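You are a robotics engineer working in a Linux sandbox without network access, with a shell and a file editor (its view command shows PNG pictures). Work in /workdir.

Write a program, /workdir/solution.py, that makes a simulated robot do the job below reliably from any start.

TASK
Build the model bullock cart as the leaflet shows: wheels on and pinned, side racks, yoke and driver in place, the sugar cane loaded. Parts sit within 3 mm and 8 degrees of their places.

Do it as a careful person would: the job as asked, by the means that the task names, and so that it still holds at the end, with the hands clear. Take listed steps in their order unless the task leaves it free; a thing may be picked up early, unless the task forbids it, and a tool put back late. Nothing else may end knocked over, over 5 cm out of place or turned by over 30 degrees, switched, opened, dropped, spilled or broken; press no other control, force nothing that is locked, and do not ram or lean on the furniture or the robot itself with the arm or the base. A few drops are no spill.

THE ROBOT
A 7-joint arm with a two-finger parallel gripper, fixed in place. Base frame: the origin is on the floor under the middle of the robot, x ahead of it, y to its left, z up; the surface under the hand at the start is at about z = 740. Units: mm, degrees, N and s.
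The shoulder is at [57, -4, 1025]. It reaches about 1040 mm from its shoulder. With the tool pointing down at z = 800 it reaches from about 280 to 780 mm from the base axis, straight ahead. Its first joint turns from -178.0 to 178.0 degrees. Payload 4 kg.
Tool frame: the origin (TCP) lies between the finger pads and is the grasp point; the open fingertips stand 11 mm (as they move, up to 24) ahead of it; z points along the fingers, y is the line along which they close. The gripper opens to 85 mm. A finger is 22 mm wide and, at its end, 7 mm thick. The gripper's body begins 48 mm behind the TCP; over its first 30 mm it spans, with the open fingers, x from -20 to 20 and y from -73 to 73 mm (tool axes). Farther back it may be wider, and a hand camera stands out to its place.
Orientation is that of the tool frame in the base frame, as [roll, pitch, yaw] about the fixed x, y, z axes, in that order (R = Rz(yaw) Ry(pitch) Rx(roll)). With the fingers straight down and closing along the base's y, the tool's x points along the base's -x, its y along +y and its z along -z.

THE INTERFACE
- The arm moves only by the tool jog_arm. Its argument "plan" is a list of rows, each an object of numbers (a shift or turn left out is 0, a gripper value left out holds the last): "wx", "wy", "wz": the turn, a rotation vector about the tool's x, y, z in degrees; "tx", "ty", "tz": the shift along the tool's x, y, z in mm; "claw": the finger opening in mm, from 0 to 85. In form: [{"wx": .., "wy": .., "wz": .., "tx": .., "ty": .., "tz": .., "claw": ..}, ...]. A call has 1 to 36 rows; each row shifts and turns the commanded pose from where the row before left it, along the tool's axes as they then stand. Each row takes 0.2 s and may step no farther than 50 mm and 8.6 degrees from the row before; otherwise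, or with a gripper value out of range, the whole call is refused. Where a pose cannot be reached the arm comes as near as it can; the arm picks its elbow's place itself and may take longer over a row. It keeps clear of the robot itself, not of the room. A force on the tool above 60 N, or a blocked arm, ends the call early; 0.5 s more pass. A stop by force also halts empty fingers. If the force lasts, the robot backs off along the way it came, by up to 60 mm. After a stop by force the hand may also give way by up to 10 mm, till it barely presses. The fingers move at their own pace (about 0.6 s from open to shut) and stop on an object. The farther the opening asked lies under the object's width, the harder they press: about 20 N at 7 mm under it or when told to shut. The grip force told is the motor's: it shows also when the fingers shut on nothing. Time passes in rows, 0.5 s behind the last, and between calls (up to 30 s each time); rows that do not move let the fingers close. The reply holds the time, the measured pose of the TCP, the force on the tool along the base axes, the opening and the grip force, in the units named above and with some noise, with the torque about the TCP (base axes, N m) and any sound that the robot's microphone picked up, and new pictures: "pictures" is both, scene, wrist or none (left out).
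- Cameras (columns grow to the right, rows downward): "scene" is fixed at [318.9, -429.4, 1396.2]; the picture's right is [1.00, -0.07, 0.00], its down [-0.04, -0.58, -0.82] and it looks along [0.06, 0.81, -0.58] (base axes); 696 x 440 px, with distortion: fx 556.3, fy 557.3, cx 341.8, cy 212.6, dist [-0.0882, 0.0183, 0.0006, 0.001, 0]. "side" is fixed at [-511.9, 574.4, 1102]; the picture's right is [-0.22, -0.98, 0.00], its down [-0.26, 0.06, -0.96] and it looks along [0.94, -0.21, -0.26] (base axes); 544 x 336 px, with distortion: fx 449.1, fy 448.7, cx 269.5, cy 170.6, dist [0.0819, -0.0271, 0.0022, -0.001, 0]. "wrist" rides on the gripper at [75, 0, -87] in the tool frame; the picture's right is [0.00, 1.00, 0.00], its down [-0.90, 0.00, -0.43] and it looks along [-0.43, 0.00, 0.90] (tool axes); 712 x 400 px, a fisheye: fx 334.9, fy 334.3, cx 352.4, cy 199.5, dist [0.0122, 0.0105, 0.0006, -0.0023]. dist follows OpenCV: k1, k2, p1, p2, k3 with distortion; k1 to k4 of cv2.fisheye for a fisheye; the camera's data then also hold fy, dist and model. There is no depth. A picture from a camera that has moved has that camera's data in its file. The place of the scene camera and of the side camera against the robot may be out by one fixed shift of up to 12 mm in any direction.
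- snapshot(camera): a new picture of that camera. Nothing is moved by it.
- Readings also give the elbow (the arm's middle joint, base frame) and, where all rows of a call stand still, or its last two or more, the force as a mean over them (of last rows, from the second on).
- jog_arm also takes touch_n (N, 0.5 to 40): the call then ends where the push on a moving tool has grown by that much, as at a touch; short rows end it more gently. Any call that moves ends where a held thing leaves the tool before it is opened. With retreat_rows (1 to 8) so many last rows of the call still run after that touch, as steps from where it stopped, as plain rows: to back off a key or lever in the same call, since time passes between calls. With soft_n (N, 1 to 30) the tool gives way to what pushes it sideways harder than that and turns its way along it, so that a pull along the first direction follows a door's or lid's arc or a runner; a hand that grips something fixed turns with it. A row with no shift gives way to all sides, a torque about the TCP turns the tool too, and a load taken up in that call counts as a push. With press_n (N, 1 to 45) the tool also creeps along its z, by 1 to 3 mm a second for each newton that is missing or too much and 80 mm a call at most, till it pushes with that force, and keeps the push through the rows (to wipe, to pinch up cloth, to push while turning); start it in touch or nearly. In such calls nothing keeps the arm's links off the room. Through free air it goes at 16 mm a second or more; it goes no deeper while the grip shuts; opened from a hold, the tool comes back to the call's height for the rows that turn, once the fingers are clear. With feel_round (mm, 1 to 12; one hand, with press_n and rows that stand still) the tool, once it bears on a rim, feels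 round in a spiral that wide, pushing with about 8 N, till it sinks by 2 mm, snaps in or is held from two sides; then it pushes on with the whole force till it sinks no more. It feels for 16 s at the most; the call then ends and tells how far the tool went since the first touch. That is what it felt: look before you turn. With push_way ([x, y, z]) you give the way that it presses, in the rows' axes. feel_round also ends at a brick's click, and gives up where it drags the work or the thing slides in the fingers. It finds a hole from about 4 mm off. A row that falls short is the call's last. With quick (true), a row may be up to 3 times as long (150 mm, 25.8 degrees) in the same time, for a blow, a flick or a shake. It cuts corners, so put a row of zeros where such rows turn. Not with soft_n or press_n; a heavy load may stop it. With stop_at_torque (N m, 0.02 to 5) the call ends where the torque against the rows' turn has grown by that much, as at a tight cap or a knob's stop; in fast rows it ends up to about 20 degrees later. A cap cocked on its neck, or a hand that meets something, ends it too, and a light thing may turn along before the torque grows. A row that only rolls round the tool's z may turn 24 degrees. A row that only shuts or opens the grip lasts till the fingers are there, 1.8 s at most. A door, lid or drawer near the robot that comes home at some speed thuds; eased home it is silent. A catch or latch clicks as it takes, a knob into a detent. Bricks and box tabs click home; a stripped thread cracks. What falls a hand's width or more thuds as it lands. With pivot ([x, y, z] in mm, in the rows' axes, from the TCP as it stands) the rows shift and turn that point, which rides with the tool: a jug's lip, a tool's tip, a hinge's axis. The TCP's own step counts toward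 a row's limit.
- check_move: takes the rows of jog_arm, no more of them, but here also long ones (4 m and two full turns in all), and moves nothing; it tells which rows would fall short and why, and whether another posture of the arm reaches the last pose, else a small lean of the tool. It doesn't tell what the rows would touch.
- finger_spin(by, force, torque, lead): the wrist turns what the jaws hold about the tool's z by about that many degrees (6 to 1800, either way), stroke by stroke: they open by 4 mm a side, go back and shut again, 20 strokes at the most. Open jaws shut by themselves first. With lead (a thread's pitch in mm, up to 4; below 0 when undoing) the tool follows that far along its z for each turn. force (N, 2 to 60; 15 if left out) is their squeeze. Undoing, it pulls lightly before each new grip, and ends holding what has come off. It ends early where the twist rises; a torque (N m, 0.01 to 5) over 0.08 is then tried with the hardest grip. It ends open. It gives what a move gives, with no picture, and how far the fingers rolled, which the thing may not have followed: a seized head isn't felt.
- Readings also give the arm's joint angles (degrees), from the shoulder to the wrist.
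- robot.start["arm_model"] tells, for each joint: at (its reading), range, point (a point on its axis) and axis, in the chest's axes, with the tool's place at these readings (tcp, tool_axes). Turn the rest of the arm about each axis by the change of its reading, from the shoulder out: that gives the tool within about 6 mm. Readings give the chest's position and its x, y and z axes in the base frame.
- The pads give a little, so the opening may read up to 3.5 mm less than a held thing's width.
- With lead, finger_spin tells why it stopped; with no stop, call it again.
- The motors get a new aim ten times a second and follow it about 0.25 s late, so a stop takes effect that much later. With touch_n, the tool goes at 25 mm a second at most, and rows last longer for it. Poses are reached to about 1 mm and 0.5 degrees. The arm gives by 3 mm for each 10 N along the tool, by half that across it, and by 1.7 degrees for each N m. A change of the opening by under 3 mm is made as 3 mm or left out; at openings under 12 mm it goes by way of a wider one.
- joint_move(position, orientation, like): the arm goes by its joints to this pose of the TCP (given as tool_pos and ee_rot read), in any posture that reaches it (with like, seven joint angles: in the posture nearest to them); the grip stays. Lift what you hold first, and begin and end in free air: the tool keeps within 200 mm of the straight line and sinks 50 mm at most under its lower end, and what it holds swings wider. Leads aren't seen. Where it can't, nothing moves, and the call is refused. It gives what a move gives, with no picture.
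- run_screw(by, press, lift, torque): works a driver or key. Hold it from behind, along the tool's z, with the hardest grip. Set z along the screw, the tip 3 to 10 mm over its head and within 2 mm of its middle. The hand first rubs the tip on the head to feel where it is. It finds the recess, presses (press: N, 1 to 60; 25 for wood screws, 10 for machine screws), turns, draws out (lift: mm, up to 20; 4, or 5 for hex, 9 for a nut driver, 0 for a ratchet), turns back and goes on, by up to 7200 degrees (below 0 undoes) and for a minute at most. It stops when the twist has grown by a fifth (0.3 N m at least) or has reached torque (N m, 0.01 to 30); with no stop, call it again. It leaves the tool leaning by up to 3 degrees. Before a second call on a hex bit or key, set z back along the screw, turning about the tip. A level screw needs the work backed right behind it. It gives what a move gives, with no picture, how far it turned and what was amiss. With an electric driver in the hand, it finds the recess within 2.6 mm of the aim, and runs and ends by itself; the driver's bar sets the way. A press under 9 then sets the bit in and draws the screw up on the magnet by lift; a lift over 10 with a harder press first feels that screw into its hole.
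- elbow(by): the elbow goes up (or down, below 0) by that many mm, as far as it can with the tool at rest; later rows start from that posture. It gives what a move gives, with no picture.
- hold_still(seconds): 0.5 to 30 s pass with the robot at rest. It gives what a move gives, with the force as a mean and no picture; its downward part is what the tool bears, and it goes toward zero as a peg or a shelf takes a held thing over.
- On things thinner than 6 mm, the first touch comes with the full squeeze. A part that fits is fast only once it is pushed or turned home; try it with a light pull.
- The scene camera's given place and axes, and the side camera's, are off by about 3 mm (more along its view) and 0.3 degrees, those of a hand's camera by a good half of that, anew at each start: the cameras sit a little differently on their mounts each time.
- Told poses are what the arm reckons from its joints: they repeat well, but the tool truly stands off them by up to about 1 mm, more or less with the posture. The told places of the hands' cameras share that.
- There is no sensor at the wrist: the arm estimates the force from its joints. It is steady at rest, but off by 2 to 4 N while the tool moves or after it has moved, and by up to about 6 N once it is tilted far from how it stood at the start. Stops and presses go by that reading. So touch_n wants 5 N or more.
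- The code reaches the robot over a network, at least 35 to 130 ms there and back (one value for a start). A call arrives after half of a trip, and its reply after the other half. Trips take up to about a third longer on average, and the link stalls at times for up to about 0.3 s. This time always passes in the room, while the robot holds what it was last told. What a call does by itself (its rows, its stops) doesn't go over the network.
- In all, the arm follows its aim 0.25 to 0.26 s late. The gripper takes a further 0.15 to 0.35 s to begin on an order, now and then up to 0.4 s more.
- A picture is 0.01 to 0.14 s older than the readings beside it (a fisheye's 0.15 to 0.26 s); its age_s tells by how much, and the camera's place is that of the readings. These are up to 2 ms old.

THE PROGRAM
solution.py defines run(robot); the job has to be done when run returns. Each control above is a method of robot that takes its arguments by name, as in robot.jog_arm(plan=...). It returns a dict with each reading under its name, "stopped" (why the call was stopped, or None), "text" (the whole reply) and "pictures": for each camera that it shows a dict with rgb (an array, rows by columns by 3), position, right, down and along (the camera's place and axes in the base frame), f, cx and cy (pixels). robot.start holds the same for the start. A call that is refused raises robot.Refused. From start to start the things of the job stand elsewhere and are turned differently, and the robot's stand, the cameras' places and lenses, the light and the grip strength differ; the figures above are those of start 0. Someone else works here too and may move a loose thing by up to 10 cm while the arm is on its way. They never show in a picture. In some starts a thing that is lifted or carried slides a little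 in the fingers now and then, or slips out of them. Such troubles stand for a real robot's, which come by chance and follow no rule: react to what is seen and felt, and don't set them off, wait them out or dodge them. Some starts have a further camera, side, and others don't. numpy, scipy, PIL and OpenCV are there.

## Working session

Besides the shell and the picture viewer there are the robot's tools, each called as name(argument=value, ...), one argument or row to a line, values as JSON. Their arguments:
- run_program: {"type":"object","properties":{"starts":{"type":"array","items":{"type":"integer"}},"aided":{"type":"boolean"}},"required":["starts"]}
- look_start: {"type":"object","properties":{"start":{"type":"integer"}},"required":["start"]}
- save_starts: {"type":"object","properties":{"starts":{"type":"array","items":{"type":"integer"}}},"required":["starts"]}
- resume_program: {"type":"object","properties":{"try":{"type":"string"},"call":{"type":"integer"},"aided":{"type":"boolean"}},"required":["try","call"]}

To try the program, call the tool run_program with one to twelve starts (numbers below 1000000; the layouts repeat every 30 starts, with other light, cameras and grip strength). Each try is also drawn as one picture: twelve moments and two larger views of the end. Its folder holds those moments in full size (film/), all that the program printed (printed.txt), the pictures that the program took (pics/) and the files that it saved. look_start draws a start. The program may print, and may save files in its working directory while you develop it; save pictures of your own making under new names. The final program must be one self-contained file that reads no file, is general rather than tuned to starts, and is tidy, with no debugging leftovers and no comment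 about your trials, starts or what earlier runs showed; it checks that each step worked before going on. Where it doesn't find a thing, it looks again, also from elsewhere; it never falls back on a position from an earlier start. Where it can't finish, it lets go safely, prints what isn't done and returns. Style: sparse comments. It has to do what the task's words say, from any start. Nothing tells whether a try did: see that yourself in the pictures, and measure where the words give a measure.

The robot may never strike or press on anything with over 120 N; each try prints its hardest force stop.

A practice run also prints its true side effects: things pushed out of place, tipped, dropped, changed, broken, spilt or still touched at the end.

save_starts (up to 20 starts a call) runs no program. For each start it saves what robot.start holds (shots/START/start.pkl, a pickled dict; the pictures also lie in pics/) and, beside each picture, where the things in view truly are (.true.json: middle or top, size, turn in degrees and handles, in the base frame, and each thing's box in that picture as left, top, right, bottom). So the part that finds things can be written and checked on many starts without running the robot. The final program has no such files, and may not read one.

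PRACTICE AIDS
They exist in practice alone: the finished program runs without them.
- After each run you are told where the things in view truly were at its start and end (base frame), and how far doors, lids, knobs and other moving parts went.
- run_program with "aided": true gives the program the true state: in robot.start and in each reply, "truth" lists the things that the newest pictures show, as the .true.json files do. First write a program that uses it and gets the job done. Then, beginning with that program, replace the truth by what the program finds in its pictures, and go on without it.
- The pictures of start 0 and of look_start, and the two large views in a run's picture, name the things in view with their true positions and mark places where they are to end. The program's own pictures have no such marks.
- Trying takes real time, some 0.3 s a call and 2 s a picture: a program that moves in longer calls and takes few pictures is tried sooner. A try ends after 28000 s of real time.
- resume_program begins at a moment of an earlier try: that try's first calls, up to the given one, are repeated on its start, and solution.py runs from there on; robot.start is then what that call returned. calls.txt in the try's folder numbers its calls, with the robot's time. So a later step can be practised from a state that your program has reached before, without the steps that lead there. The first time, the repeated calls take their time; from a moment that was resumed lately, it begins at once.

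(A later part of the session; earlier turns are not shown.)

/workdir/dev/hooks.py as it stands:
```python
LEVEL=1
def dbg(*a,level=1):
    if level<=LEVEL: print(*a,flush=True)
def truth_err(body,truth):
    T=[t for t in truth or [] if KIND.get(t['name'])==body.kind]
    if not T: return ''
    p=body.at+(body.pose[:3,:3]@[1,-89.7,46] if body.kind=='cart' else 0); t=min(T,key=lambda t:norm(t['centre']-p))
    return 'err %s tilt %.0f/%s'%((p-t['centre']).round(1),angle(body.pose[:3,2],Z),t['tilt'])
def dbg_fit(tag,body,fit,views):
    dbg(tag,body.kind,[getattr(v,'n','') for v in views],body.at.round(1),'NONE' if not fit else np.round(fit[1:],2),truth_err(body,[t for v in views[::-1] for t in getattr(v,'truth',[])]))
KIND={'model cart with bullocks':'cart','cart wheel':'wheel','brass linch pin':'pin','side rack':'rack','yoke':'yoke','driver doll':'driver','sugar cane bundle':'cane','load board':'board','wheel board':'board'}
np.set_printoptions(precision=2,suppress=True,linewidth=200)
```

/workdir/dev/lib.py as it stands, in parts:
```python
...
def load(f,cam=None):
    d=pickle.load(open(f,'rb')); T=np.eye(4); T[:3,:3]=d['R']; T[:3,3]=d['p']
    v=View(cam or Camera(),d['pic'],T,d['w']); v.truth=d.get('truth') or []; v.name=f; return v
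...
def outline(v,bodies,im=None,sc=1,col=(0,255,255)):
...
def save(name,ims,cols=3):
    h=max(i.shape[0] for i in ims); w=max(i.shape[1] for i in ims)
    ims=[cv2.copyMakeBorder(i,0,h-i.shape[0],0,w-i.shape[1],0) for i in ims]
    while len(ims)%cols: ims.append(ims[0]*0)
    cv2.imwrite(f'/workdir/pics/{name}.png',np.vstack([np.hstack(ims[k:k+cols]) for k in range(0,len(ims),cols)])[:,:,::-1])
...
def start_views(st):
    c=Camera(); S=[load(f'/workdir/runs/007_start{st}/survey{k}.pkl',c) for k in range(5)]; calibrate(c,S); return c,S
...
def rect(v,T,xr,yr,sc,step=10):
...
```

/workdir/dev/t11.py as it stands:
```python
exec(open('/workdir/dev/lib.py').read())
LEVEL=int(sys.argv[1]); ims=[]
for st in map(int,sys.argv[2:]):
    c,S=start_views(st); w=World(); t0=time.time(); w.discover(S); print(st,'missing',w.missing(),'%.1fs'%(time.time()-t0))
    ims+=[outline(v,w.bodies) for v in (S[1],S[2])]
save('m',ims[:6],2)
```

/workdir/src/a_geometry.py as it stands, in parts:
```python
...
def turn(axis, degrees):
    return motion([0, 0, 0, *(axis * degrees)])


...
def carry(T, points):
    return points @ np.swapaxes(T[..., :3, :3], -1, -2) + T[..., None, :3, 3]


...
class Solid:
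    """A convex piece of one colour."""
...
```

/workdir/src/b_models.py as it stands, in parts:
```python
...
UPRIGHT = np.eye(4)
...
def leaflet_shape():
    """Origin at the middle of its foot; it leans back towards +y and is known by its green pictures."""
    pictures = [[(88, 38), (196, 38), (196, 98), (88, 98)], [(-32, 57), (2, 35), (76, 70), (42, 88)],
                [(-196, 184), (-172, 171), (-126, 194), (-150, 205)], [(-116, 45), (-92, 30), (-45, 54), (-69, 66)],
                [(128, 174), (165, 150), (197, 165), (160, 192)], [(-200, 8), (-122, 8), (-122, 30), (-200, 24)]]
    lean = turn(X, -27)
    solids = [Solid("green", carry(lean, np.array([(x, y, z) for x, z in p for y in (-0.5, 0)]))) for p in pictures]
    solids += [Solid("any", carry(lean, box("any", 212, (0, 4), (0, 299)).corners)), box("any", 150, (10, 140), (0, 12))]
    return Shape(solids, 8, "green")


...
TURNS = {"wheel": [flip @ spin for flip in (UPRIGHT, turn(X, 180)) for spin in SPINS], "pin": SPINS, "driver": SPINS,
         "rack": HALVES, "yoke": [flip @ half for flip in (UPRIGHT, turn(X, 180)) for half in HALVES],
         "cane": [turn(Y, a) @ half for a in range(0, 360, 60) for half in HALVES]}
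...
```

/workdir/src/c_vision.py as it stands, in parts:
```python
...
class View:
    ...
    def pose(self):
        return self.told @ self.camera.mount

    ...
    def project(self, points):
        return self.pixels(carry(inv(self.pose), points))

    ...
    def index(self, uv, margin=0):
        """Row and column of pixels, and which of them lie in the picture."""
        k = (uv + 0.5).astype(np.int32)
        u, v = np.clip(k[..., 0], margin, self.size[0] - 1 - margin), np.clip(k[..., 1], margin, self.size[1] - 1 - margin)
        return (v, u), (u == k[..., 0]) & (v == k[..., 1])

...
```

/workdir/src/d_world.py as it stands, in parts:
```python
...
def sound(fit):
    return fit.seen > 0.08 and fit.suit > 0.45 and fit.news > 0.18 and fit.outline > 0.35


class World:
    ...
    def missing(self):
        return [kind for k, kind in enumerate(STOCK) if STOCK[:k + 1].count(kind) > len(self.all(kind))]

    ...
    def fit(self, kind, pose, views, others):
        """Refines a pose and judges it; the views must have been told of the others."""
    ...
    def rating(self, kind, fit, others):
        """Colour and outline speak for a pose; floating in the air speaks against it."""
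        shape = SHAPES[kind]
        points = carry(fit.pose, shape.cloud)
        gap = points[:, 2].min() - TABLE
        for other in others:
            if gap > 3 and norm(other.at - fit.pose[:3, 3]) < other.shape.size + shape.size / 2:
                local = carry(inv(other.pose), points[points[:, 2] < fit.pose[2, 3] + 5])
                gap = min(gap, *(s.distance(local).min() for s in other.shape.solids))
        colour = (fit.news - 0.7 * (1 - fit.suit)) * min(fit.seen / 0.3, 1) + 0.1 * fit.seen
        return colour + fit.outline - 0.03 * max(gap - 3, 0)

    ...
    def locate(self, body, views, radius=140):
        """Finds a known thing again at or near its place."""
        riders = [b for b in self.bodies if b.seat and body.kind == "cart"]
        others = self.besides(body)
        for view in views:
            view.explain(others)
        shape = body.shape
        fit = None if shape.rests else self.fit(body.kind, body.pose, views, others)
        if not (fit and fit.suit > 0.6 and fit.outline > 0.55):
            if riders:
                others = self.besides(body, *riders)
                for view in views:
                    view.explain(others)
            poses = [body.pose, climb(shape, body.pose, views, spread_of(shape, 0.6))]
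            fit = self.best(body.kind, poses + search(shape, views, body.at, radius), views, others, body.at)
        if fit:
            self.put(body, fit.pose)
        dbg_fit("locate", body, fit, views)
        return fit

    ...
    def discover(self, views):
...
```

View /workdir/start0/pics/000_scene.png

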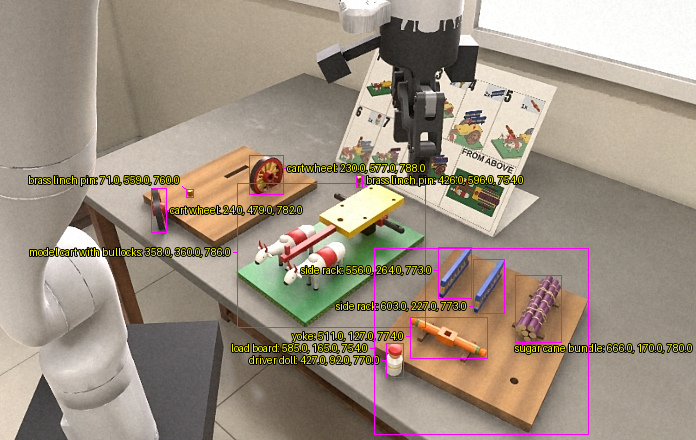

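```bash
cd /workdir; cat > dev/tab2.py <<'E'
import json,glob,numpy as np,pickle
for i in range(30):
    th={}
    for f in glob.glob(f'/workdir/shots/{i}/pics/*.true.json'):
        for t in json.load(open(f))['things']:
            th[(t['name'],tuple(t['centre']))]=t
    L=list(th.values())
    c=[t for t in L if t['name'].startswith('model')][0]
    a=np.radians(c['yaw']); R=np.array([[np.cos(a),np.sin(a)],[-np.sin(a),np.cos(a)]])
    o=''
    for t in sorted(L,key=lambda t:t['name']):
        n=t['name']
        if not any(k in n for k in('cart wheel','pin','doll')): continue
        p=R@(np.array(t['centre'][:2])-c['centre'][:2])+[1,-89.7]
        o+=' %s(%d,%d,%d|%d r%d)'%(n.split()[-1][0],*p,t['centre'][2]-740,t['tilt'],np.hypot(*t['centre'][:2]))
    print(i,o)
E
python dev/tab2.py; python -c "
import json;d=json.load(open('/workdir/shots/0/pics/000_scene.true.json'))
for t in d['things']: print(t)" | cut -c1-330
```

```text
0  p(-338,-169,20|0 r563) p(-128,118,14|0 r732) w(-310,-258,42|34 r479) w(-245,-39,48|1 r621) d(246,-217,30|0 r436)
1  p(-315,-167,20|0 r576) p(-120,-230,14|0 r434) w(-321,-42,48|1 r686) w(-142,-76,42|11 r588) d(124,-32,30|0 r625)
2  p(-324,-174,20|0 r603) p(-123,-173,14|0 r516) w(-269,-270,42|11 r494) w(-123,-48,42|11 r637) d(114,-121,30|0 r556)
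3  p(-363,-60,20|0 r578) p(-289,-183,14|0 r455) w(-328,60,48|1 r698) w(-195,-151,42|11 r503) d(126,-300,30|0 r565)
4  p(-311,-181,20|0 r596) p(-247,-286,6|90 r474) w(-203,38,42|11 r767) w(-194,-72,48|1 r657) d(229,154,11|90 r905)
5  p(-361,-148,20|0 r541) p(71,-278,14|0 r469) w(-362,-23,48|1 r662) w(-152,-234,42|11 r432) d(308,-248,30|0 r654)
6  p(-314,-192,20|0 r620) p(-331,-292,6|90 r554) w(-335,-69,48|1 r735) w(-146,4,42|11 r727) d(289,-238,11|90 r517)
7  p(-353,-159,20|0 r644) p(-170,-80,14|0 r644) w(-480,46,42|56 r887) w(-177,-214,42|34 r517) d(412,-129,30|0 r712)
8  p(-342,-128,20|0 r603) p(-147,-124,14|0 r541) w(-329,-3,48|1 r710) w(-288,-239,42|11 r480) d(440,62,12|90 r871)
9  p(-305,-192,20|0 r539) p(-64,-279,14|0 r353) w(-511,11,42|11 r828) w(-200,-70,48|1 r594) d(432,-74,30|0 r684)
10  p(-319,-176,20|0 r590) p(112,-161,14|0 r459) w(-327,-50,48|1 r694) w(-59,-260,15|102 r382) d(188,-261,30|0 r376)
11  p(-342,-137,20|0 r603) p(-156,-238,14|0 r432) w(-139,-47,42|11 r613) w(-296,-227,42|56 r503) d(287,-246,11|90 r509)
12  p(-329,-189,20|0 r591) p(-164,73,14|0 r800) w(-336,-63,48|1 r708) w(-335,191,42|11 r949) d(128,-161,30|0 r594)
13  p(-343,-188,20|0 r619) p(-123,-155,14|0 r563) w(-525,-46,42|56 r841) w(-188,-248,42|11 r493) d(193,-241,30|0 r504)
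14  p(-323,-175,20|0 r552) p(-505,-33,14|0 r766) w(-323,-49,48|1 r667) w(-135,-98,42|10 r574) d(119,53,30|0 r750)
15  p(-338,-227,20|0 r507) p(-141,-219,14|0 r420) w(-359,-103,48|1 r621) w(-164,-21,12|90 r618) d(419,-83,30|0 r694)
16  p(-361,-152,20|0 r631) p(-123,0,14|0 r699) w(-167,-129,42|11 r579) w(-395,177,42|79 r942) d(417,-107,30|0 r739)
17  p(-314,-150,20|0 r596) p(-98,92,14|0 r792) w(-329,-26,48|1 r717) w(-304,-264,42|79 r488) d(191,-237,30|0 r537)
18  p(-341,-117,20|0 r603) p(-210,125,14|0 r787) w(-490,-84,42|11 r713) w(-228,-2,48|1 r667) d(408,-247,12|90 r607)
19  p(-324,-171,20|0 r627) p(-128,-146,14|0 r549) w(-151,-251,42|11 r463) w(-140,62,42|146 r750) d(124,-114,30|0 r545)
20  p(-318,-211,20|0 r486) p(-334,123,14|0 r796) w(-154,29,42|11 r661) w(-161,-298,42|11 r341) d(140,-94,11|90 r569)
21  p(-328,-219,20|0 r532) p(-211,-312,14|0 r398) w(-119,-244,14|98 r444) w(-147,-37,12|90 r653) d(328,-224,30|0 r612)
22  p(-328,-132,20|0 r576) p(-183,-230,14|0 r426) w(-325,-7,48|1 r686) w(-140,-36,42|56 r604) d(127,-226,30|0 r440)
23  p(-333,-166,20|0 r603) p(-168,73,14|0 r741) w(-394,-259,42|11 r579) w(-138,-66,42|11 r599) d(412,-68,30|0 r676)
24  p(-314,-174,20|0 r507) p(-118,-17,14|0 r600) w(-511,-121,42|79 r668) w(-128,-94,42|11 r525) d(142,49,30|0 r694)
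25  p(-338,-176,20|0 r597) p(-234,64,14|0 r791) w(-344,-51,48|1 r713) w(-244,-45,48|1 r686) d(427,-114,30|0 r771)
26  p(-339,-36,20|0 r714) p(-181,-93,14|0 r637) w(-345,-120,42|34 r633) w(-201,47,48|1 r778) d(285,-15,30|0 r848)
27  p(-324,-154,20|0 r517) p(119,-247,14|0 r418) w(-321,-28,48|1 r630) w(-221,-30,48|1 r598) d(137,-157,30|0 r506)
28  p(-342,-173,20|0 r608) p(-146,-197,14|0 r514) w(-151,0,12|90 r709) w(-259,-35,48|1 r700) d(416,-75,30|0 r772)
29  p(-310,-219,20|0 r478) p(-58,-274,14|0 r347) w(-477,-71,42|34 r695) w(-222,-84,48|1 r564) d(399,-22,30|0 r750)
{'name': 'model cart with bullocks', 'centre': [358.0, 360.0, 786.0], 'size': [176.0, 310.0, 92.0], 'yaw': -48.0, 'tilt': 0, 'foot_top_z': [740.0, 832.0], 'box': [237, 183, 425, 327]}
{'name': 'cart wheel', 'centre': [24.0, 479.0, 782.0], 'size': [24.0, 85.0, 85.0], 'yaw': 14.0, 'tilt': 34, 'foot_top_z': [723.0, 841.0], 'box': [151, 188, 166, 232]}
{'name': 'brass linch pin', 'centre': [71.0, 559.0, 760.0], 'size': [12.0, 12.0, 28.0], 'yaw': -45.0, 'tilt': 0, 'foot_top_z': [746.0, 774.0], 'box': [186, 189, 193, 197]}
{'name': 'cart wheel', 'centre': [230.0, 577.0, 788.0], 'size': [24.0, 85.0, 85.0], 'yaw': -45.0, 'tilt': 1, 'foot_top_z': [745.0, 831.0], 'box': [249, 155, 283, 194]}
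{'name': 'brass linch pin', 'centre': [426.0, 596.0, 754.0], 'size': [12.0, 12.0, 28.0], 'yaw': -54.0, 'tilt': 0, 'foot_top_z': [740.0, 768.0], 'box': [356, 175, 362, 187]}
{'name': 'side rack', 'centre': [556.0, 264.0, 773.0], 'size': [8.0, 104.0, 46.0], 'yaw': -38.0, 'tilt': 0, 'foot_top_z': [750.0, 796.0], 'box': [438, 247, 471, 298]}
{'name': 'side rack', 'centre': [603.0, 227.0, 773.0], 'size': [8.0, 104.0, 46.0], 'yaw': -38.0, 'tilt': 0, 'foot_top_z': [750.0, 796.0], 'box': [473, 259, 504, 313]}
{'name': 'yoke', 'centre': [511.0, 127.0, 774.0], 'size': [120.0, 18.0, 13.0], 'yaw': -38.0, 'tilt': 0, 'foot_top_z': [768.0, 781.0], 'box': [410, 317, 487, 358]}
{'name': 'driver doll', 'centre': [427.0, 92.0, 770.0], 'size': [23.0, 23.0, 59.0], 'yaw': 80.0, 'tilt': 0, 'foot_top_z': [740.0, 799.0], 'box': [386, 343, 403, 377]}
{'name': 'sugar cane bundle', 'centre': [666.0, 170.0, 780.0], 'size': [34.0, 128.0, 30.0], 'yaw': -38.0, 'tilt': 0, 'foot_top_z': [765.0, 795.0], 'box': [515, 275, 561, 342]}
{'name': 'load board', 'centre': [585.0, 165.0, 754.0], 'size': [240.0, 280.0, 28.0], 'yaw': -38.0, 'tilt': 0, 'foot_top_z': [740.0, 768.0], 'box': [374, 248, 588, 434]}
```

```bash
cd /workdir; python dev/t11.py 2 21 2>&1 | cut -c1-420
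```

```text
cart [([586.0, 365.3, 740.5], 0, 2.68, 0.61, 0.6, 0.83, np.float32(1.43)), ([586.0, 365.3, 740.5], 0, 2.68, 0.61, 0.6, 0.83, np.float32(1.43)), ([586.0, 365.3, 740.5], 0, 2.68, 0.61, 0.6, 0.83, np.float32(1.43)), ([586.0, 365.3, 740.5], 0, 2.68, 0.61, 0.6, 0.83, np.float32(1.43))]
found cart ['', '', '', '', ''] [586.  365.3 740.5] [2.68 0.61 0.6  0.83] err [-0.7  1.1  0.9] tilt 0/0
board [([291.0, 513.1, 741.2], 0, 2.23, 0.92, 0.92, 0.97, np.float32(2.06)), ([291.0, 513.1, 741.2], 0, 2.21, 0.92, 0.92, 0.97, np.float32(2.05)), ([287.7, 521.4, 740.2], 0, 2.18, 0.79, 0.79, 0.14, np.float32(1.0)), ([296.6, 516.7, 740.3], 0, 2.2, 0.77, 0.77, 0.08, np.float32(0.9)), ([711.6, 112.4, 740.2], 0, 2.02, 0.8, 0.8, 0.87, np.float32(1.73))]
found board ['', '', '', '', ''] [291.  513.1 741.2] [2.23 0.92 0.92 0.97] err [-2.   0.1 -8.8] tilt 0/0
board [([711.6, 112.4, 740.2], 0, 2.03, 0.78, 0.78, 0.87, np.float32(1.7)), ([711.6, 112.4, 740.2], 0, 2.03, 0.78, 0.78, 0.87, np.float32(1.7)), ([715.0, 85.1, 742.4], 0, 2.06, 0.71, 0.71, 0.42, np.float32(1.13)), ([696.7, 102.2, 739.9], 0, 2.08, 0.69, 0.69, 0.14, np.float32(0.81))]
found board ['', '', '', '', ''] [711.6 112.4 740.2] [2.03 0.78 0.78 0.87] err [ -1.4   3.4 -13.8] tilt 0/0
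leaflet [([692.3, 447.2, 740.0], 0, 0.02, 0.51, 0.51, 0.0, np.float32(0.01)), ([956.6, -576.9, 740.0], 0, 0.0, 0.0, 0.0, 0.0, np.float32(0.0)), ([814.7, 314.9, 740.0], 0, 0.02, 0.38, 0.38, 0.0, np.float32(-0.0)), ([958.0, 291.5, 740.0], 0, 0.02, 0.37, 0.37, 0.0, np.float32(-0.0)), ([760.8, 642.1, 740.0], 0, 0.01, 0.32, 0.28, 0.0, np.float32(-0.01))]
cane [([793.0, 117.6, 782.0], 8, 0.73, 0.74, 0.71, 0.77, np.float32(1.38)), ([794.1, 117.4, 781.2], 6, 0.71, 0.76, 0.74, 0.85, np.float64(1.46)), ([811.8, 137.5, 779.3], 2, 0.63, 0.66, 0.64, 0.61, np.float64(1.05)), ([770.3, 86.1, 775.5], 11, 0.71, 0.63, 0.62, 0.55, np.float32(0.98)), ([768.9, 85.6, 778.2], 8, 0.68, 0.65, 0.64, 0.6, np.float32(1.07))]
found cane ['', '', '', '', ''] [794.1 117.4 781.2] [0.71 0.76 0.74 0.85] err [0.1 4.4 1.2] tilt 6/0
rack [([684.6, 212.5, 772.7], 1, 0.53, 0.81, 0.8, 0.99, np.float32(1.71)), ([730.9, 174.7, 772.5], 0, 0.62, 0.73, 0.72, 0.9, np.float32(1.49)), ([731.0, 174.7, 772.4], 1, 0.62, 0.73, 0.73, 0.89, np.float32(1.49)), ([684.4, 212.4, 772.7], 1, 0.51, 0.8, 0.78, 0.99, np.float32(1.68)), ([684.8, 212.6, 781.5], 176, 0.47, 0.84, 0.82, 0.96, np.float32(1.72))]
found rack ['', '', '', '', ''] [684.8 212.6 781.5] [0.47 0.84 0.82 0.96] err [-1.2  2.6  8.5] tilt 176/0
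rack [([730.9, 174.7, 772.4], 1, 0.62, 0.73, 0.72, 0.89, np.float32(1.49)), ([730.9, 174.7, 772.4], 1, 0.62, 0.73, 0.73, 0.89, np.float32(1.49)), ([733.1, 174.5, 778.1], 180, 0.56, 0.74, 0.73, 0.86, np.float32(1.46)), ([733.2, 174.2, 777.7], 179, 0.57, 0.73, 0.72, 0.84, np.float32(1.42)), ([-301.7, 267.5, 743.7], 75, 0.32, 0.72, 0.72, 0.41, np.float32(0.97))]
found rack ['', '', '', '', ''] [730.9 174.7 772.4] [0.62 0.73 0.73 0.89] err [-1.1  2.7 -0.6] tilt 1/0
wheel [([464.4, 459.0, 752.5], 1, 0.79, 0.89, 0.86, 0.87, np.float32(1.74)), ([319.5, 309.6, 754.9], 7, 0.9, 0.86, 0.76, 0.92, np.float32(1.68)), ([464.4, 459.0, 752.6], 1, 0.8, 0.89, 0.86, 0.88, np.float32(1.74)), ([319.5, 309.6, 754.9], 7, 0.89, 0.86, 0.76, 0.92, np.float32(1.68))]
found wheel ['', '', '', '', ''] [464.4 459.  752.5] [0.79 0.89 0.86 0.87] err [-2.6  2.   0.5] tilt 1/90
wheel [([319.5, 309.6, 754.9], 7, 0.9, 0.86, 0.76, 0.92, np.float32(1.68)), ([319.5, 309.6, 754.9], 7, 0.91, 0.86, 0.77, 0.92, np.float32(1.68))]
found wheel ['', '', '', '', ''] [319.5 309.6 754.9] [0.91 0.86 0.77 0.92] err [-1.5  1.6  0.9] tilt 7/98
yoke [([636.3, 77.3, 776.3], 1, 0.79, 0.9, 0.61, 0.95, np.float64(1.41)), ([636.3, 77.3, 776.3], 1, 0.79, 0.9, 0.61, 0.95, np.float64(1.41)), ([636.4, 77.1, 776.6], 85, 0.68, 0.9, 0.64, 0.82, np.float64(1.37)), ([625.8, 85.9, 775.5], 78, 0.7, 0.88, 0.58, 0.6, np.float64(1.13)), ([656.9, 59.7, 776.6], 97, 0.64, 0.92, 0.52, 0.38, np.float32(0.91))]
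found yoke ['', '', '', '', ''] [636.3  77.3 776.3] [0.79 0.9  0.61 0.95] err [-1.7  3.3  2.3] tilt 1/0
driver [([766.7, 336.5, 764.7], 56, 0.51, 0.66, 0.53, 0.25, np.float64(0.57)), ([718.6, 387.5, 755.2], 110, 0.76, 0.66, 0.43, 0.27, np.float32(0.54)), ([748.5, 359.1, 765.1], 27, 0.61, 0.65, 0.44, 0.29, np.float32(0.54)), ([732.1, 372.3, 767.0], 28, 0.68, 0.67, 0.43, 0.24, np.float32(0.5)), ([718.8, 380.1, 777.7], 19, 0.72, 0.65, 0.42, 0.27, np.float64(0.36))]
pin [([210.1, 488.4, 762.4], 0, 0.34, 0.87, 0.84, 0.78, np.float32(1.56)), ([765.9, 729.4, 754.1], 39, 0.47, 0.75, 0.75, 0.34, np.float32(0.95)), ([209.3, 488.3, 771.1], 180, 0.38, 0.88, 0.84, 0.86, np.float32(1.65)), ([210.1, 488.3, 774.0], 180, 0.38, 0.88, 0.85, 0.95, np.float32(1.76)), ([210.1, 488.4, 762.1], 0, 0.34, 0.87, 0.85, 0.81, np.float32(1.6))]
found pin ['', '', '', '', ''] [210.1 488.3 774. ] [0.38 0.88 0.85 0.95] err [-1.9  0.3 14. ] tilt 180/0
pin [([756.2, 382.6, 796.0], 0, 0.48, 0.76, 0.76, 0.55, np.float64(0.01)), ([757.0, 383.0, 794.9], 0, 0.48, 0.76, 0.76, 0.56, np.float64(0.07)), ([762.9, 726.9, 757.8], 39, 0.48, 0.72, 0.72, 0.35, np.float64(0.85)), ([763.6, 740.1, 745.2], 90, 0.54, 0.69, 0.69, 0.37, np.float32(0.89)), ([764.2, 740.7, 744.2], 90, 0.53, 0.69, 0.69, 0.38, np.float32(0.9))]
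found pin ['', '', '', '', ''] [764.2 740.7 744.2] [0.53 0.69 0.69 0.38] err [552.2 252.7 -15.8] tilt 90/0
21 missing ['leaflet', 'driver'] 16.8s
```

View /workdir/pics/m.png

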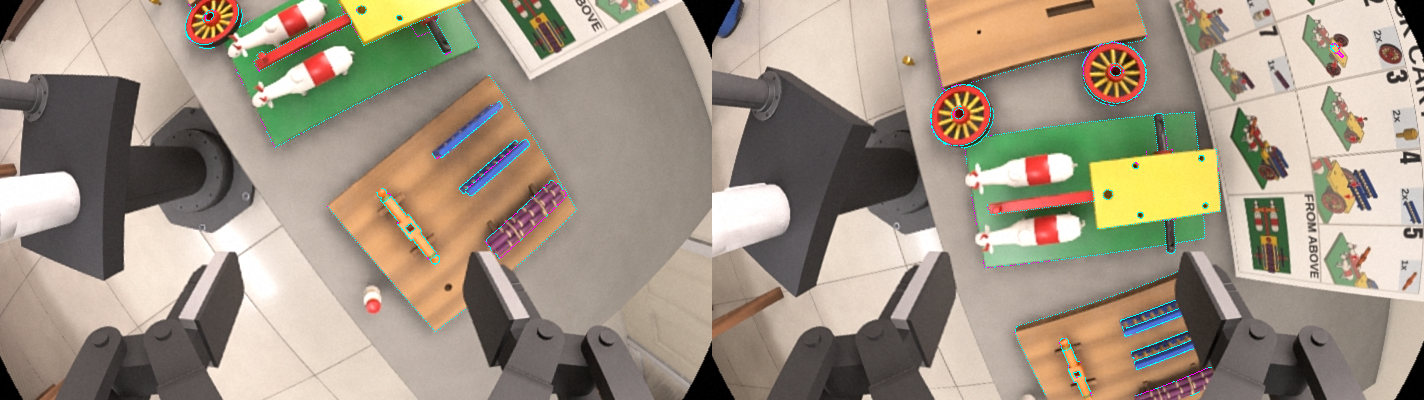

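```bash
cd /workdir; cat > dev/t12.py <<'E'
exec(open('/workdir/dev/lib.py').read())
STOCK=STOCK[:4]
ims=[]
for st in (4,10):
    c,S=start_views(st); w=World(); w.discover(S); 
    L=w.all('leaflet')
    if not L: continue
    T=L[0].pose@turn(X,-27)@turn(X,90)
    v=S[2]
    ims.append(rect(v,T,(-230,230),(-10,310),2.2,20))
    A,B=np.meshgrid(np.arange(-230,230,1/2.2),np.arange(310,-10,-1/2.2))
    at,ins=v.index(v.project(carry(T,np.stack([A,B,0*A],-1).reshape(-1,3))))
    g=(SUITS[v.cells[at],COLOUR['green']]*ins).reshape(A.shape)
    m=np.dstack([g*255]*3).astype(np.uint8)
    for s in L[0].shape.solids[:6]:
        P=carry(turn(X,27),s.corners)[::2][:,[0,2]]
        cv2.polylines(m,[np.c_[(P[:,0]+230)*2.2,(310-P[:,1])*2.2].astype(np.int32)],True,(255,0,0))
    ims.append(m)
save('m',ims[:2],2)
E
python dev/t12.py
```

```text
found cart ['', '', '', '', ''] [530.7 476.5 740.1] [2.58 0.61 0.6  0.88] err [ 1.6 -0.2  0.3] tilt 0/0
found board ['', '', '', '', ''] [654.8 200.6 740.4] [2.21 0.82 0.82 0.99] err [ -0.2  -0.4 -13.6] tilt 0/0
found board ['', '', '', '', ''] [263.8 581.1 741. ] [2.24 0.82 0.82 0.97] err [-0.2  0.1 -9. ] tilt 0/0
found leaflet ['', '', '', '', ''] [663.8 553.7 740. ] [1.44 0.5  0.47 0.72] 
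found cart ['', '', '', '', ''] [387.9 488.2 739.3] [2.88 0.58 0.57 0.88] err [ 0.3  0.  -0.7] tilt 0/0
found board ['', '', '', '', ''] [115.5 619.8 740.2] [2.15 0.94 0.94 0.99] err [-1.5 -0.2 -9.8] tilt 0/0
found board ['', '', '', '', ''] [524.  221.9 739.1] [2.45 0.81 0.81 0.99] err [ -0.   -0.1 -14.9] tilt 0/0
```

View /workdir/pics/m.png

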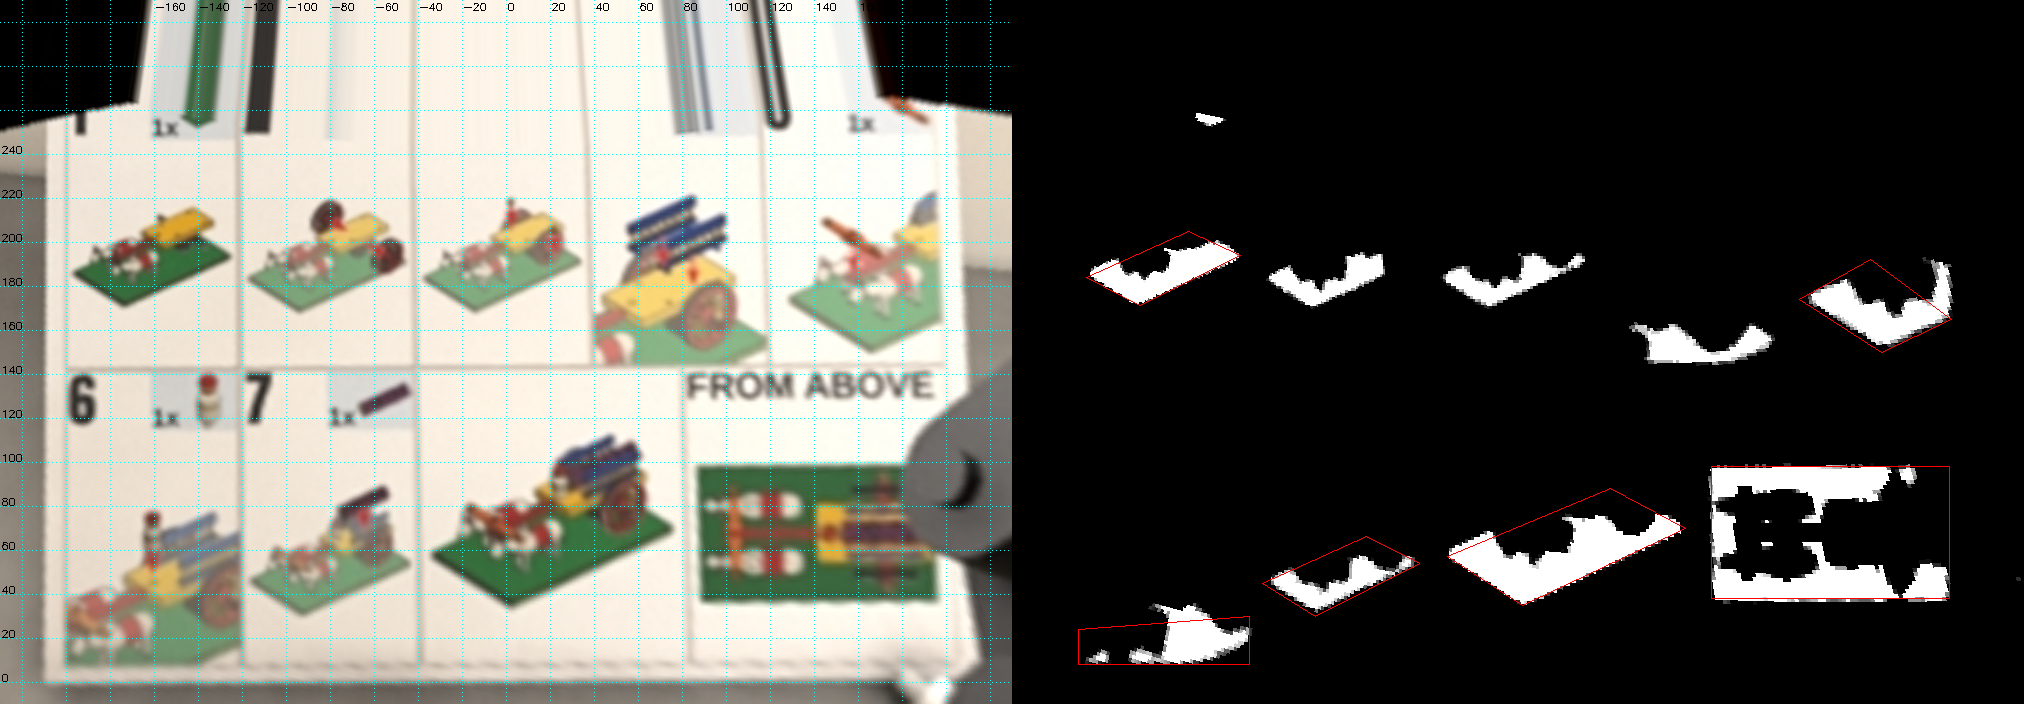

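```bash
cd /workdir; python - <<'E'
import re
p='src/b_models.py'; s=open(p).read()
a=s.index('    pictures = [[(88'); b=s.index('    solids += [Solid("any", carry(lean')
s=s[:a]+'''    lower_edges = [[(-194, 184), (-173, 171), (-126, 194)], [(-114, 182), (-95, 171), (-66, 186)],
                   [(-35, 182), (-16, 171), (15, 186)], [(134, 172), (166, 153), (195, 166)],
                   [(-110, 45), (-92, 32), (-46, 54)], [(-31, 56), (2, 35), (74, 69)],
                   [(88, 38), (196, 38)], [(88, 88), (168, 88)]]
    lean = turn(X, -27)
    solids = [Solid("green", carry(lean, np.array([(x, y, z + up) for x, z in ends for y in (-0.5, 0) for up in (0, 10)])))
              for line in lower_edges for ends in zip(line, line[1:])]
'''+s[b:]
s=s.replace('is known by its green pictures','is known by the green in its pictures')
open(p,'w').write(s)
p='src/d_world.py'; s=open(p).read()
s=s.replace('''        return colour + fit.outline - 0.03 * max(gap - 3, 0)''','''        upright = max((fit.pose @ t)[2, 2] for t in TURNS.get(kind, [UPRIGHT]))
        return float(colour + fit.outline - 0.03 * max(gap - 3, 0) - 0.15 * (1 - upright))''')
s=s.replace('"""Colour and outline speak for a pose; floating in the air speaks against it."""','"""Colour and outline speak for a pose; floating in the air or being upset speaks against it."""')
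s=s.replace('fit.outline > 0.35','fit.outline > 0.45').replace('fit.suit > 0.6 and fit.outline > 0.55','fit.suit > 0.45 and fit.outline > 0.6')
open(p,'w').write(s)
E
cat > dev/t11.py <<'E'
exec(open('/workdir/dev/lib.py').read())
LEVEL=int(sys.argv[1]); ims=[]
for st in map(int,sys.argv[2:]):
    c,S=start_views(st); w=World(); t0=time.time(); w.discover(S); print(st,'missing',w.missing(),'%.1fs'%(time.time()-t0))
    pickle.dump([(b.kind,b.pose) for b in w.bodies],open(f'/workdir/dev/world{st}.pkl','wb'))
    ims+=[outline(v,w.bodies) for v in (S[1],S[2])]
save('m',ims[:6],2)
E
sed -i "s/dbg(tag,body.kind,\[getattr(v,'n','') for v in views\]/dbg(tag,body.kind,','.join(str(getattr(v,'n','')) for v in views)/" dev/hooks.py
export OMP_NUM_THREADS=1 OPENBLAS_NUM_THREADS=1; (python dev/t11.py 1 21 4 6 2 > /tmp/a.txt 2>&1 & python dev/t11.py 1 10 12 28 > /tmp/b.txt 2>&1; wait); cat /tmp/a.txt /tmp/b.txt | grep -v 'board\|cart\|cane' | cut -c6-150
```

```text
 leaflet ,,,, [629.6 460.  738.7] [1.24 0.85 0.82 0.58] 
 rack ,,,, [684.6 212.6 772.6] [0.53 0.81 0.8  0.99] err [-1.4  2.6 -0.4] tilt 1/0
 rack ,,,, [729.3 177.6 793.8] [0.52 0.82 0.81 0.84] err [-2.7  5.6 20.8] tilt 32/0
 wheel ,,,, [464.4 459.  752.5] [0.85 0.87 0.85 0.86] err [-2.6  2.   0.5] tilt 1/90
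 wheel ,,,, [319.5 309.6 754.9] [0.94 0.85 0.77 0.92] err [-1.5  1.6  0.9] tilt 7/98
 yoke ,,,, [636.3  77.3 776.3] [0.81 0.91 0.62 0.95] err [-1.7  3.3  2.3] tilt 1/0
 driver ,,,, [611.  -29.2 770.2] [0.51 0.66 0.5  0.94] err [-1.   3.8  0.2] tilt 1/0
 pin ,,,, [210.2 488.5 762.3] [0.34 0.85 0.81 0.82] err [-1.8  0.5  2.3] tilt 0/0
 pin ,,,, [209.6 339.4 757. ] [0.6  0.54 0.54 0.92] err [-1.4  1.4  3. ] tilt 0/0
ssing [] 17.1s
 rack ,,,, [658.9 304.6 772.3] [0.58 0.81 0.81 0.98] err [ 0.9 -0.4 -0.7] tilt 1/0
 rack ,,,, [691.5 254.6 772.9] [0.86 0.75 0.75 0.99] err [ 0.5 -0.4 -0.1] tilt 0/0
 wheel ,,,, [412.4 647.5 781.8] [0.55 0.81 0.66 0.91] err [ 0.4 -0.5 -0.2] tilt 90/11
 wheel ,,,, [340.7 562.9 787.5] [0.51 0.74 0.68 0.9 ] err [ 0.7 -0.1 -0.5] tilt 90/1
 yoke ,,,, [572.9 189.3 773. ] [0.77 0.9  0.58 0.83] err [-0.1  0.3 -1. ] tilt 70/0
 pin ,,,, [179.5 568.3 761.2] [0.34 0.97 0.95 0.95] err [-0.5 -0.7  1.2] tilt 0/0
 pin ,,,, [804.8 497.6 793.5] [0.5  0.78 0.78 0.51] err [624.8 -71.4  33.5] tilt 0/0
sing ['leaflet', 'driver'] 16.9s
 rack ,,,, [698.8 261.  770.5] [0.84 0.77 0.77 0.94] err [ 0.8  1.  -2.5] tilt 1/0
 rack ,,,, [646.9 291.7 770.4] [0.73 0.77 0.77 0.94] err [ 0.9  1.7 -2.6] tilt 1/0
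 wheel ,,,, [430.8 586.1 783. ] [0.28 0.74 0.64 0.87] err [-1.2  1.1  1. ] tilt 90/11
 wheel ,,,, [256.6 689.1 789. ] [0.3  0.7  0.63 0.9 ] err [-1.4  0.1  1. ] tilt 90/1
 yoke ,,,, [621.7 150.2 776.4] [0.68 0.87 0.49 0.88] err [-0.3  2.2  2.4] tilt 5/0
 pin ,,,, [172.1 595.7 762.5] [0.34 0.95 0.93 0.87] err [-1.9 -0.3  2.5] tilt 0/0
 pin ,,,, [ 78.3 544.6 752.1] [0.34 0.61 0.61 0.68] err [-6.7 -3.4  6.1] tilt 180/90
sing ['leaflet', 'driver'] 16.1s
 leaflet ,,,, [545.9 597.9 738.9] [1.34 0.85 0.78 0.59] 
 rack ,,,, [605.7 308.4 772.9] [0.89 0.74 0.74 0.9 ] err [-0.3  0.4 -0.1] tilt 0/0
 rack ,,,, [639.7 259.  772.7] [0.92 0.74 0.74 0.88] err [-0.3  1.  -0.3] tilt 0/0
 wheel ,,,, [ 75.6 489.1 780.8] [0.38 0.84 0.69 0.93] err [-1.4  1.1 -1.2] tilt 90/11
 wheel ,,,, [335.9 541.7 781.8] [0.49 0.74 0.57 0.84] err [-1.1  0.7 -0.2] tilt 90/11
 yoke ,,,, [522.8 190.6 773. ] [0.81 0.91 0.6  0.86] err [-0.2  0.6 -1. ] tilt 8/0
 driver ,,,, [453.2 322.1 769. ] [0.76 0.63 0.47 0.88] err [-0.8  1.1 -1. ] tilt 1/0
 pin ,,,, [105.  594.7 762.1] [0.34 0.96 0.92 0.97] err [-1.   0.7  2.1] tilt 0/0
 pin ,,,, [247.3 454.4 753.3] [0.59 0.46 0.46 0.75] err [-1.7  1.4 -0.7] tilt 0/0
sing [] 15.5s
 leaflet ,,,, [475.2 525.3 740.4] [1.2  0.82 0.77 0.58] 
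 rack ,,,, [536.  285.6 771.9] [0.92 0.72 0.72 0.98] err [-0.  -0.4 -1.1] tilt 0/0
 rack ,,,, [486.  318.7 771.9] [0.9  0.74 0.74 0.91] err [ 0.  -0.3 -1.1] tilt 0/0
 wheel ,,,, [160.4 345.8 754.2] [0.72 0.88 0.72 0.97] err [-1.6 -0.2 -0.8] tilt 12/102
 wheel ,,,, [118.8 684.7 786.2] [0.32 0.65 0.6  0.96] err [-1.2  0.7 -1.8] tilt 91/1
 yoke ,,,, [-129.3 -398.6  772.1] [0.26 0.89 0.89 0.66] err [-582.3 -577.6   -1.9] tilt 116/0
 driver ,,,, [334.5 169.6 768. ] [0.49 0.75 0.57 0.87] err [-1.5 -0.4 -2. ] tilt 1/0
 pin ,,,, [ 35.7 589.1 759.6] [0.33 0.97 0.94 0.93] err [-1.3  0.1 -0.4] tilt 0/0
 pin ,,,, [351.9 294.3 751.1] [0.78 0.51 0.42 0.78] err [-1.1  0.3 -2.9] tilt 0/0
ssing [] 17.5s
 rack ,,,, [647.5 316.3 772.3] [0.59 0.81 0.81 0.99] err [-0.5  0.3 -0.7] tilt 2/0
 rack ,,,, [687.9 272.3 772.1] [0.81 0.77 0.77 0.98] err [-0.1  0.3 -0.9] tilt 1/0
 wheel ,,,, [229.6 670.4 786.5] [0.31 0.69 0.63 0.94] err [-1.4  0.4 -1.5] tilt 90/1
 wheel ,,,, [397.1 862.7 780.4] [0.27 0.81 0.72 0.93] err [-1.9  0.7 -1.6] tilt 91/11
 yoke ,,,, [581.6 188.2 774.5] [0.8  0.93 0.72 0.91] err [-0.4  0.2  0.5] tilt 6/0
 pin ,,,, [151.3 570.8 760.9] [0.34 0.98 0.94 0.92] err [-2.7 -0.2  0.9] tilt 0/0
 pin ,,,, [699.5 651.7 747.1] [0.24 0.74 0.74 0.7 ] err [248.5  -9.3  -6.9] tilt 90/0
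ssing ['leaflet', 'driver'] 16.4s
 leaflet ,,,, [642.2 539.1 740. ] [1.23 0.87 0.84 0.6 ] 
 rack ,,,, [699.2 255.2 771.4] [0.49 0.89 0.87 0.95] err [ 1.2  0.2 -1.6] tilt 2/0
 rack ,,,, [733.2 205.9 771. ] [0.74 0.8  0.79 0.95] err [ 0.2 -0.1 -2. ] tilt 1/0
 wheel ,,,, [470.2 531.1 751.1] [0.78 0.88 0.86 0.95] err [-0.8  1.1 -0.9] tilt 1/90
 wheel ,,,, [374.9 590.6 787.6] [0.33 0.74 0.69 0.95] err [-1.1 -0.4 -0.4] tilt 90/1
 yoke ,,,, [616.7 136.8 774.1] [0.8  0.9  0.59 0.84] err [-0.3 -0.2  0.1] tilt 1/0
 driver ,,,, [773.6  40.7 774.8] [0.22 0.64 0.6  1.  ] err [ 2.6 -0.3  4.8] tilt 12/0
 pin ,,,, [215.6 568.9 761.2] [0.34 0.92 0.9  0.83] err [-1.4 -0.1  1.2] tilt 0/0
 pin ,,,, [318.9 401.6 753.4] [0.59 0.54 0.54 0.7 ] err [-2.1 -0.4 -0.6] tilt 0/0
ssing [] 16.5s
```

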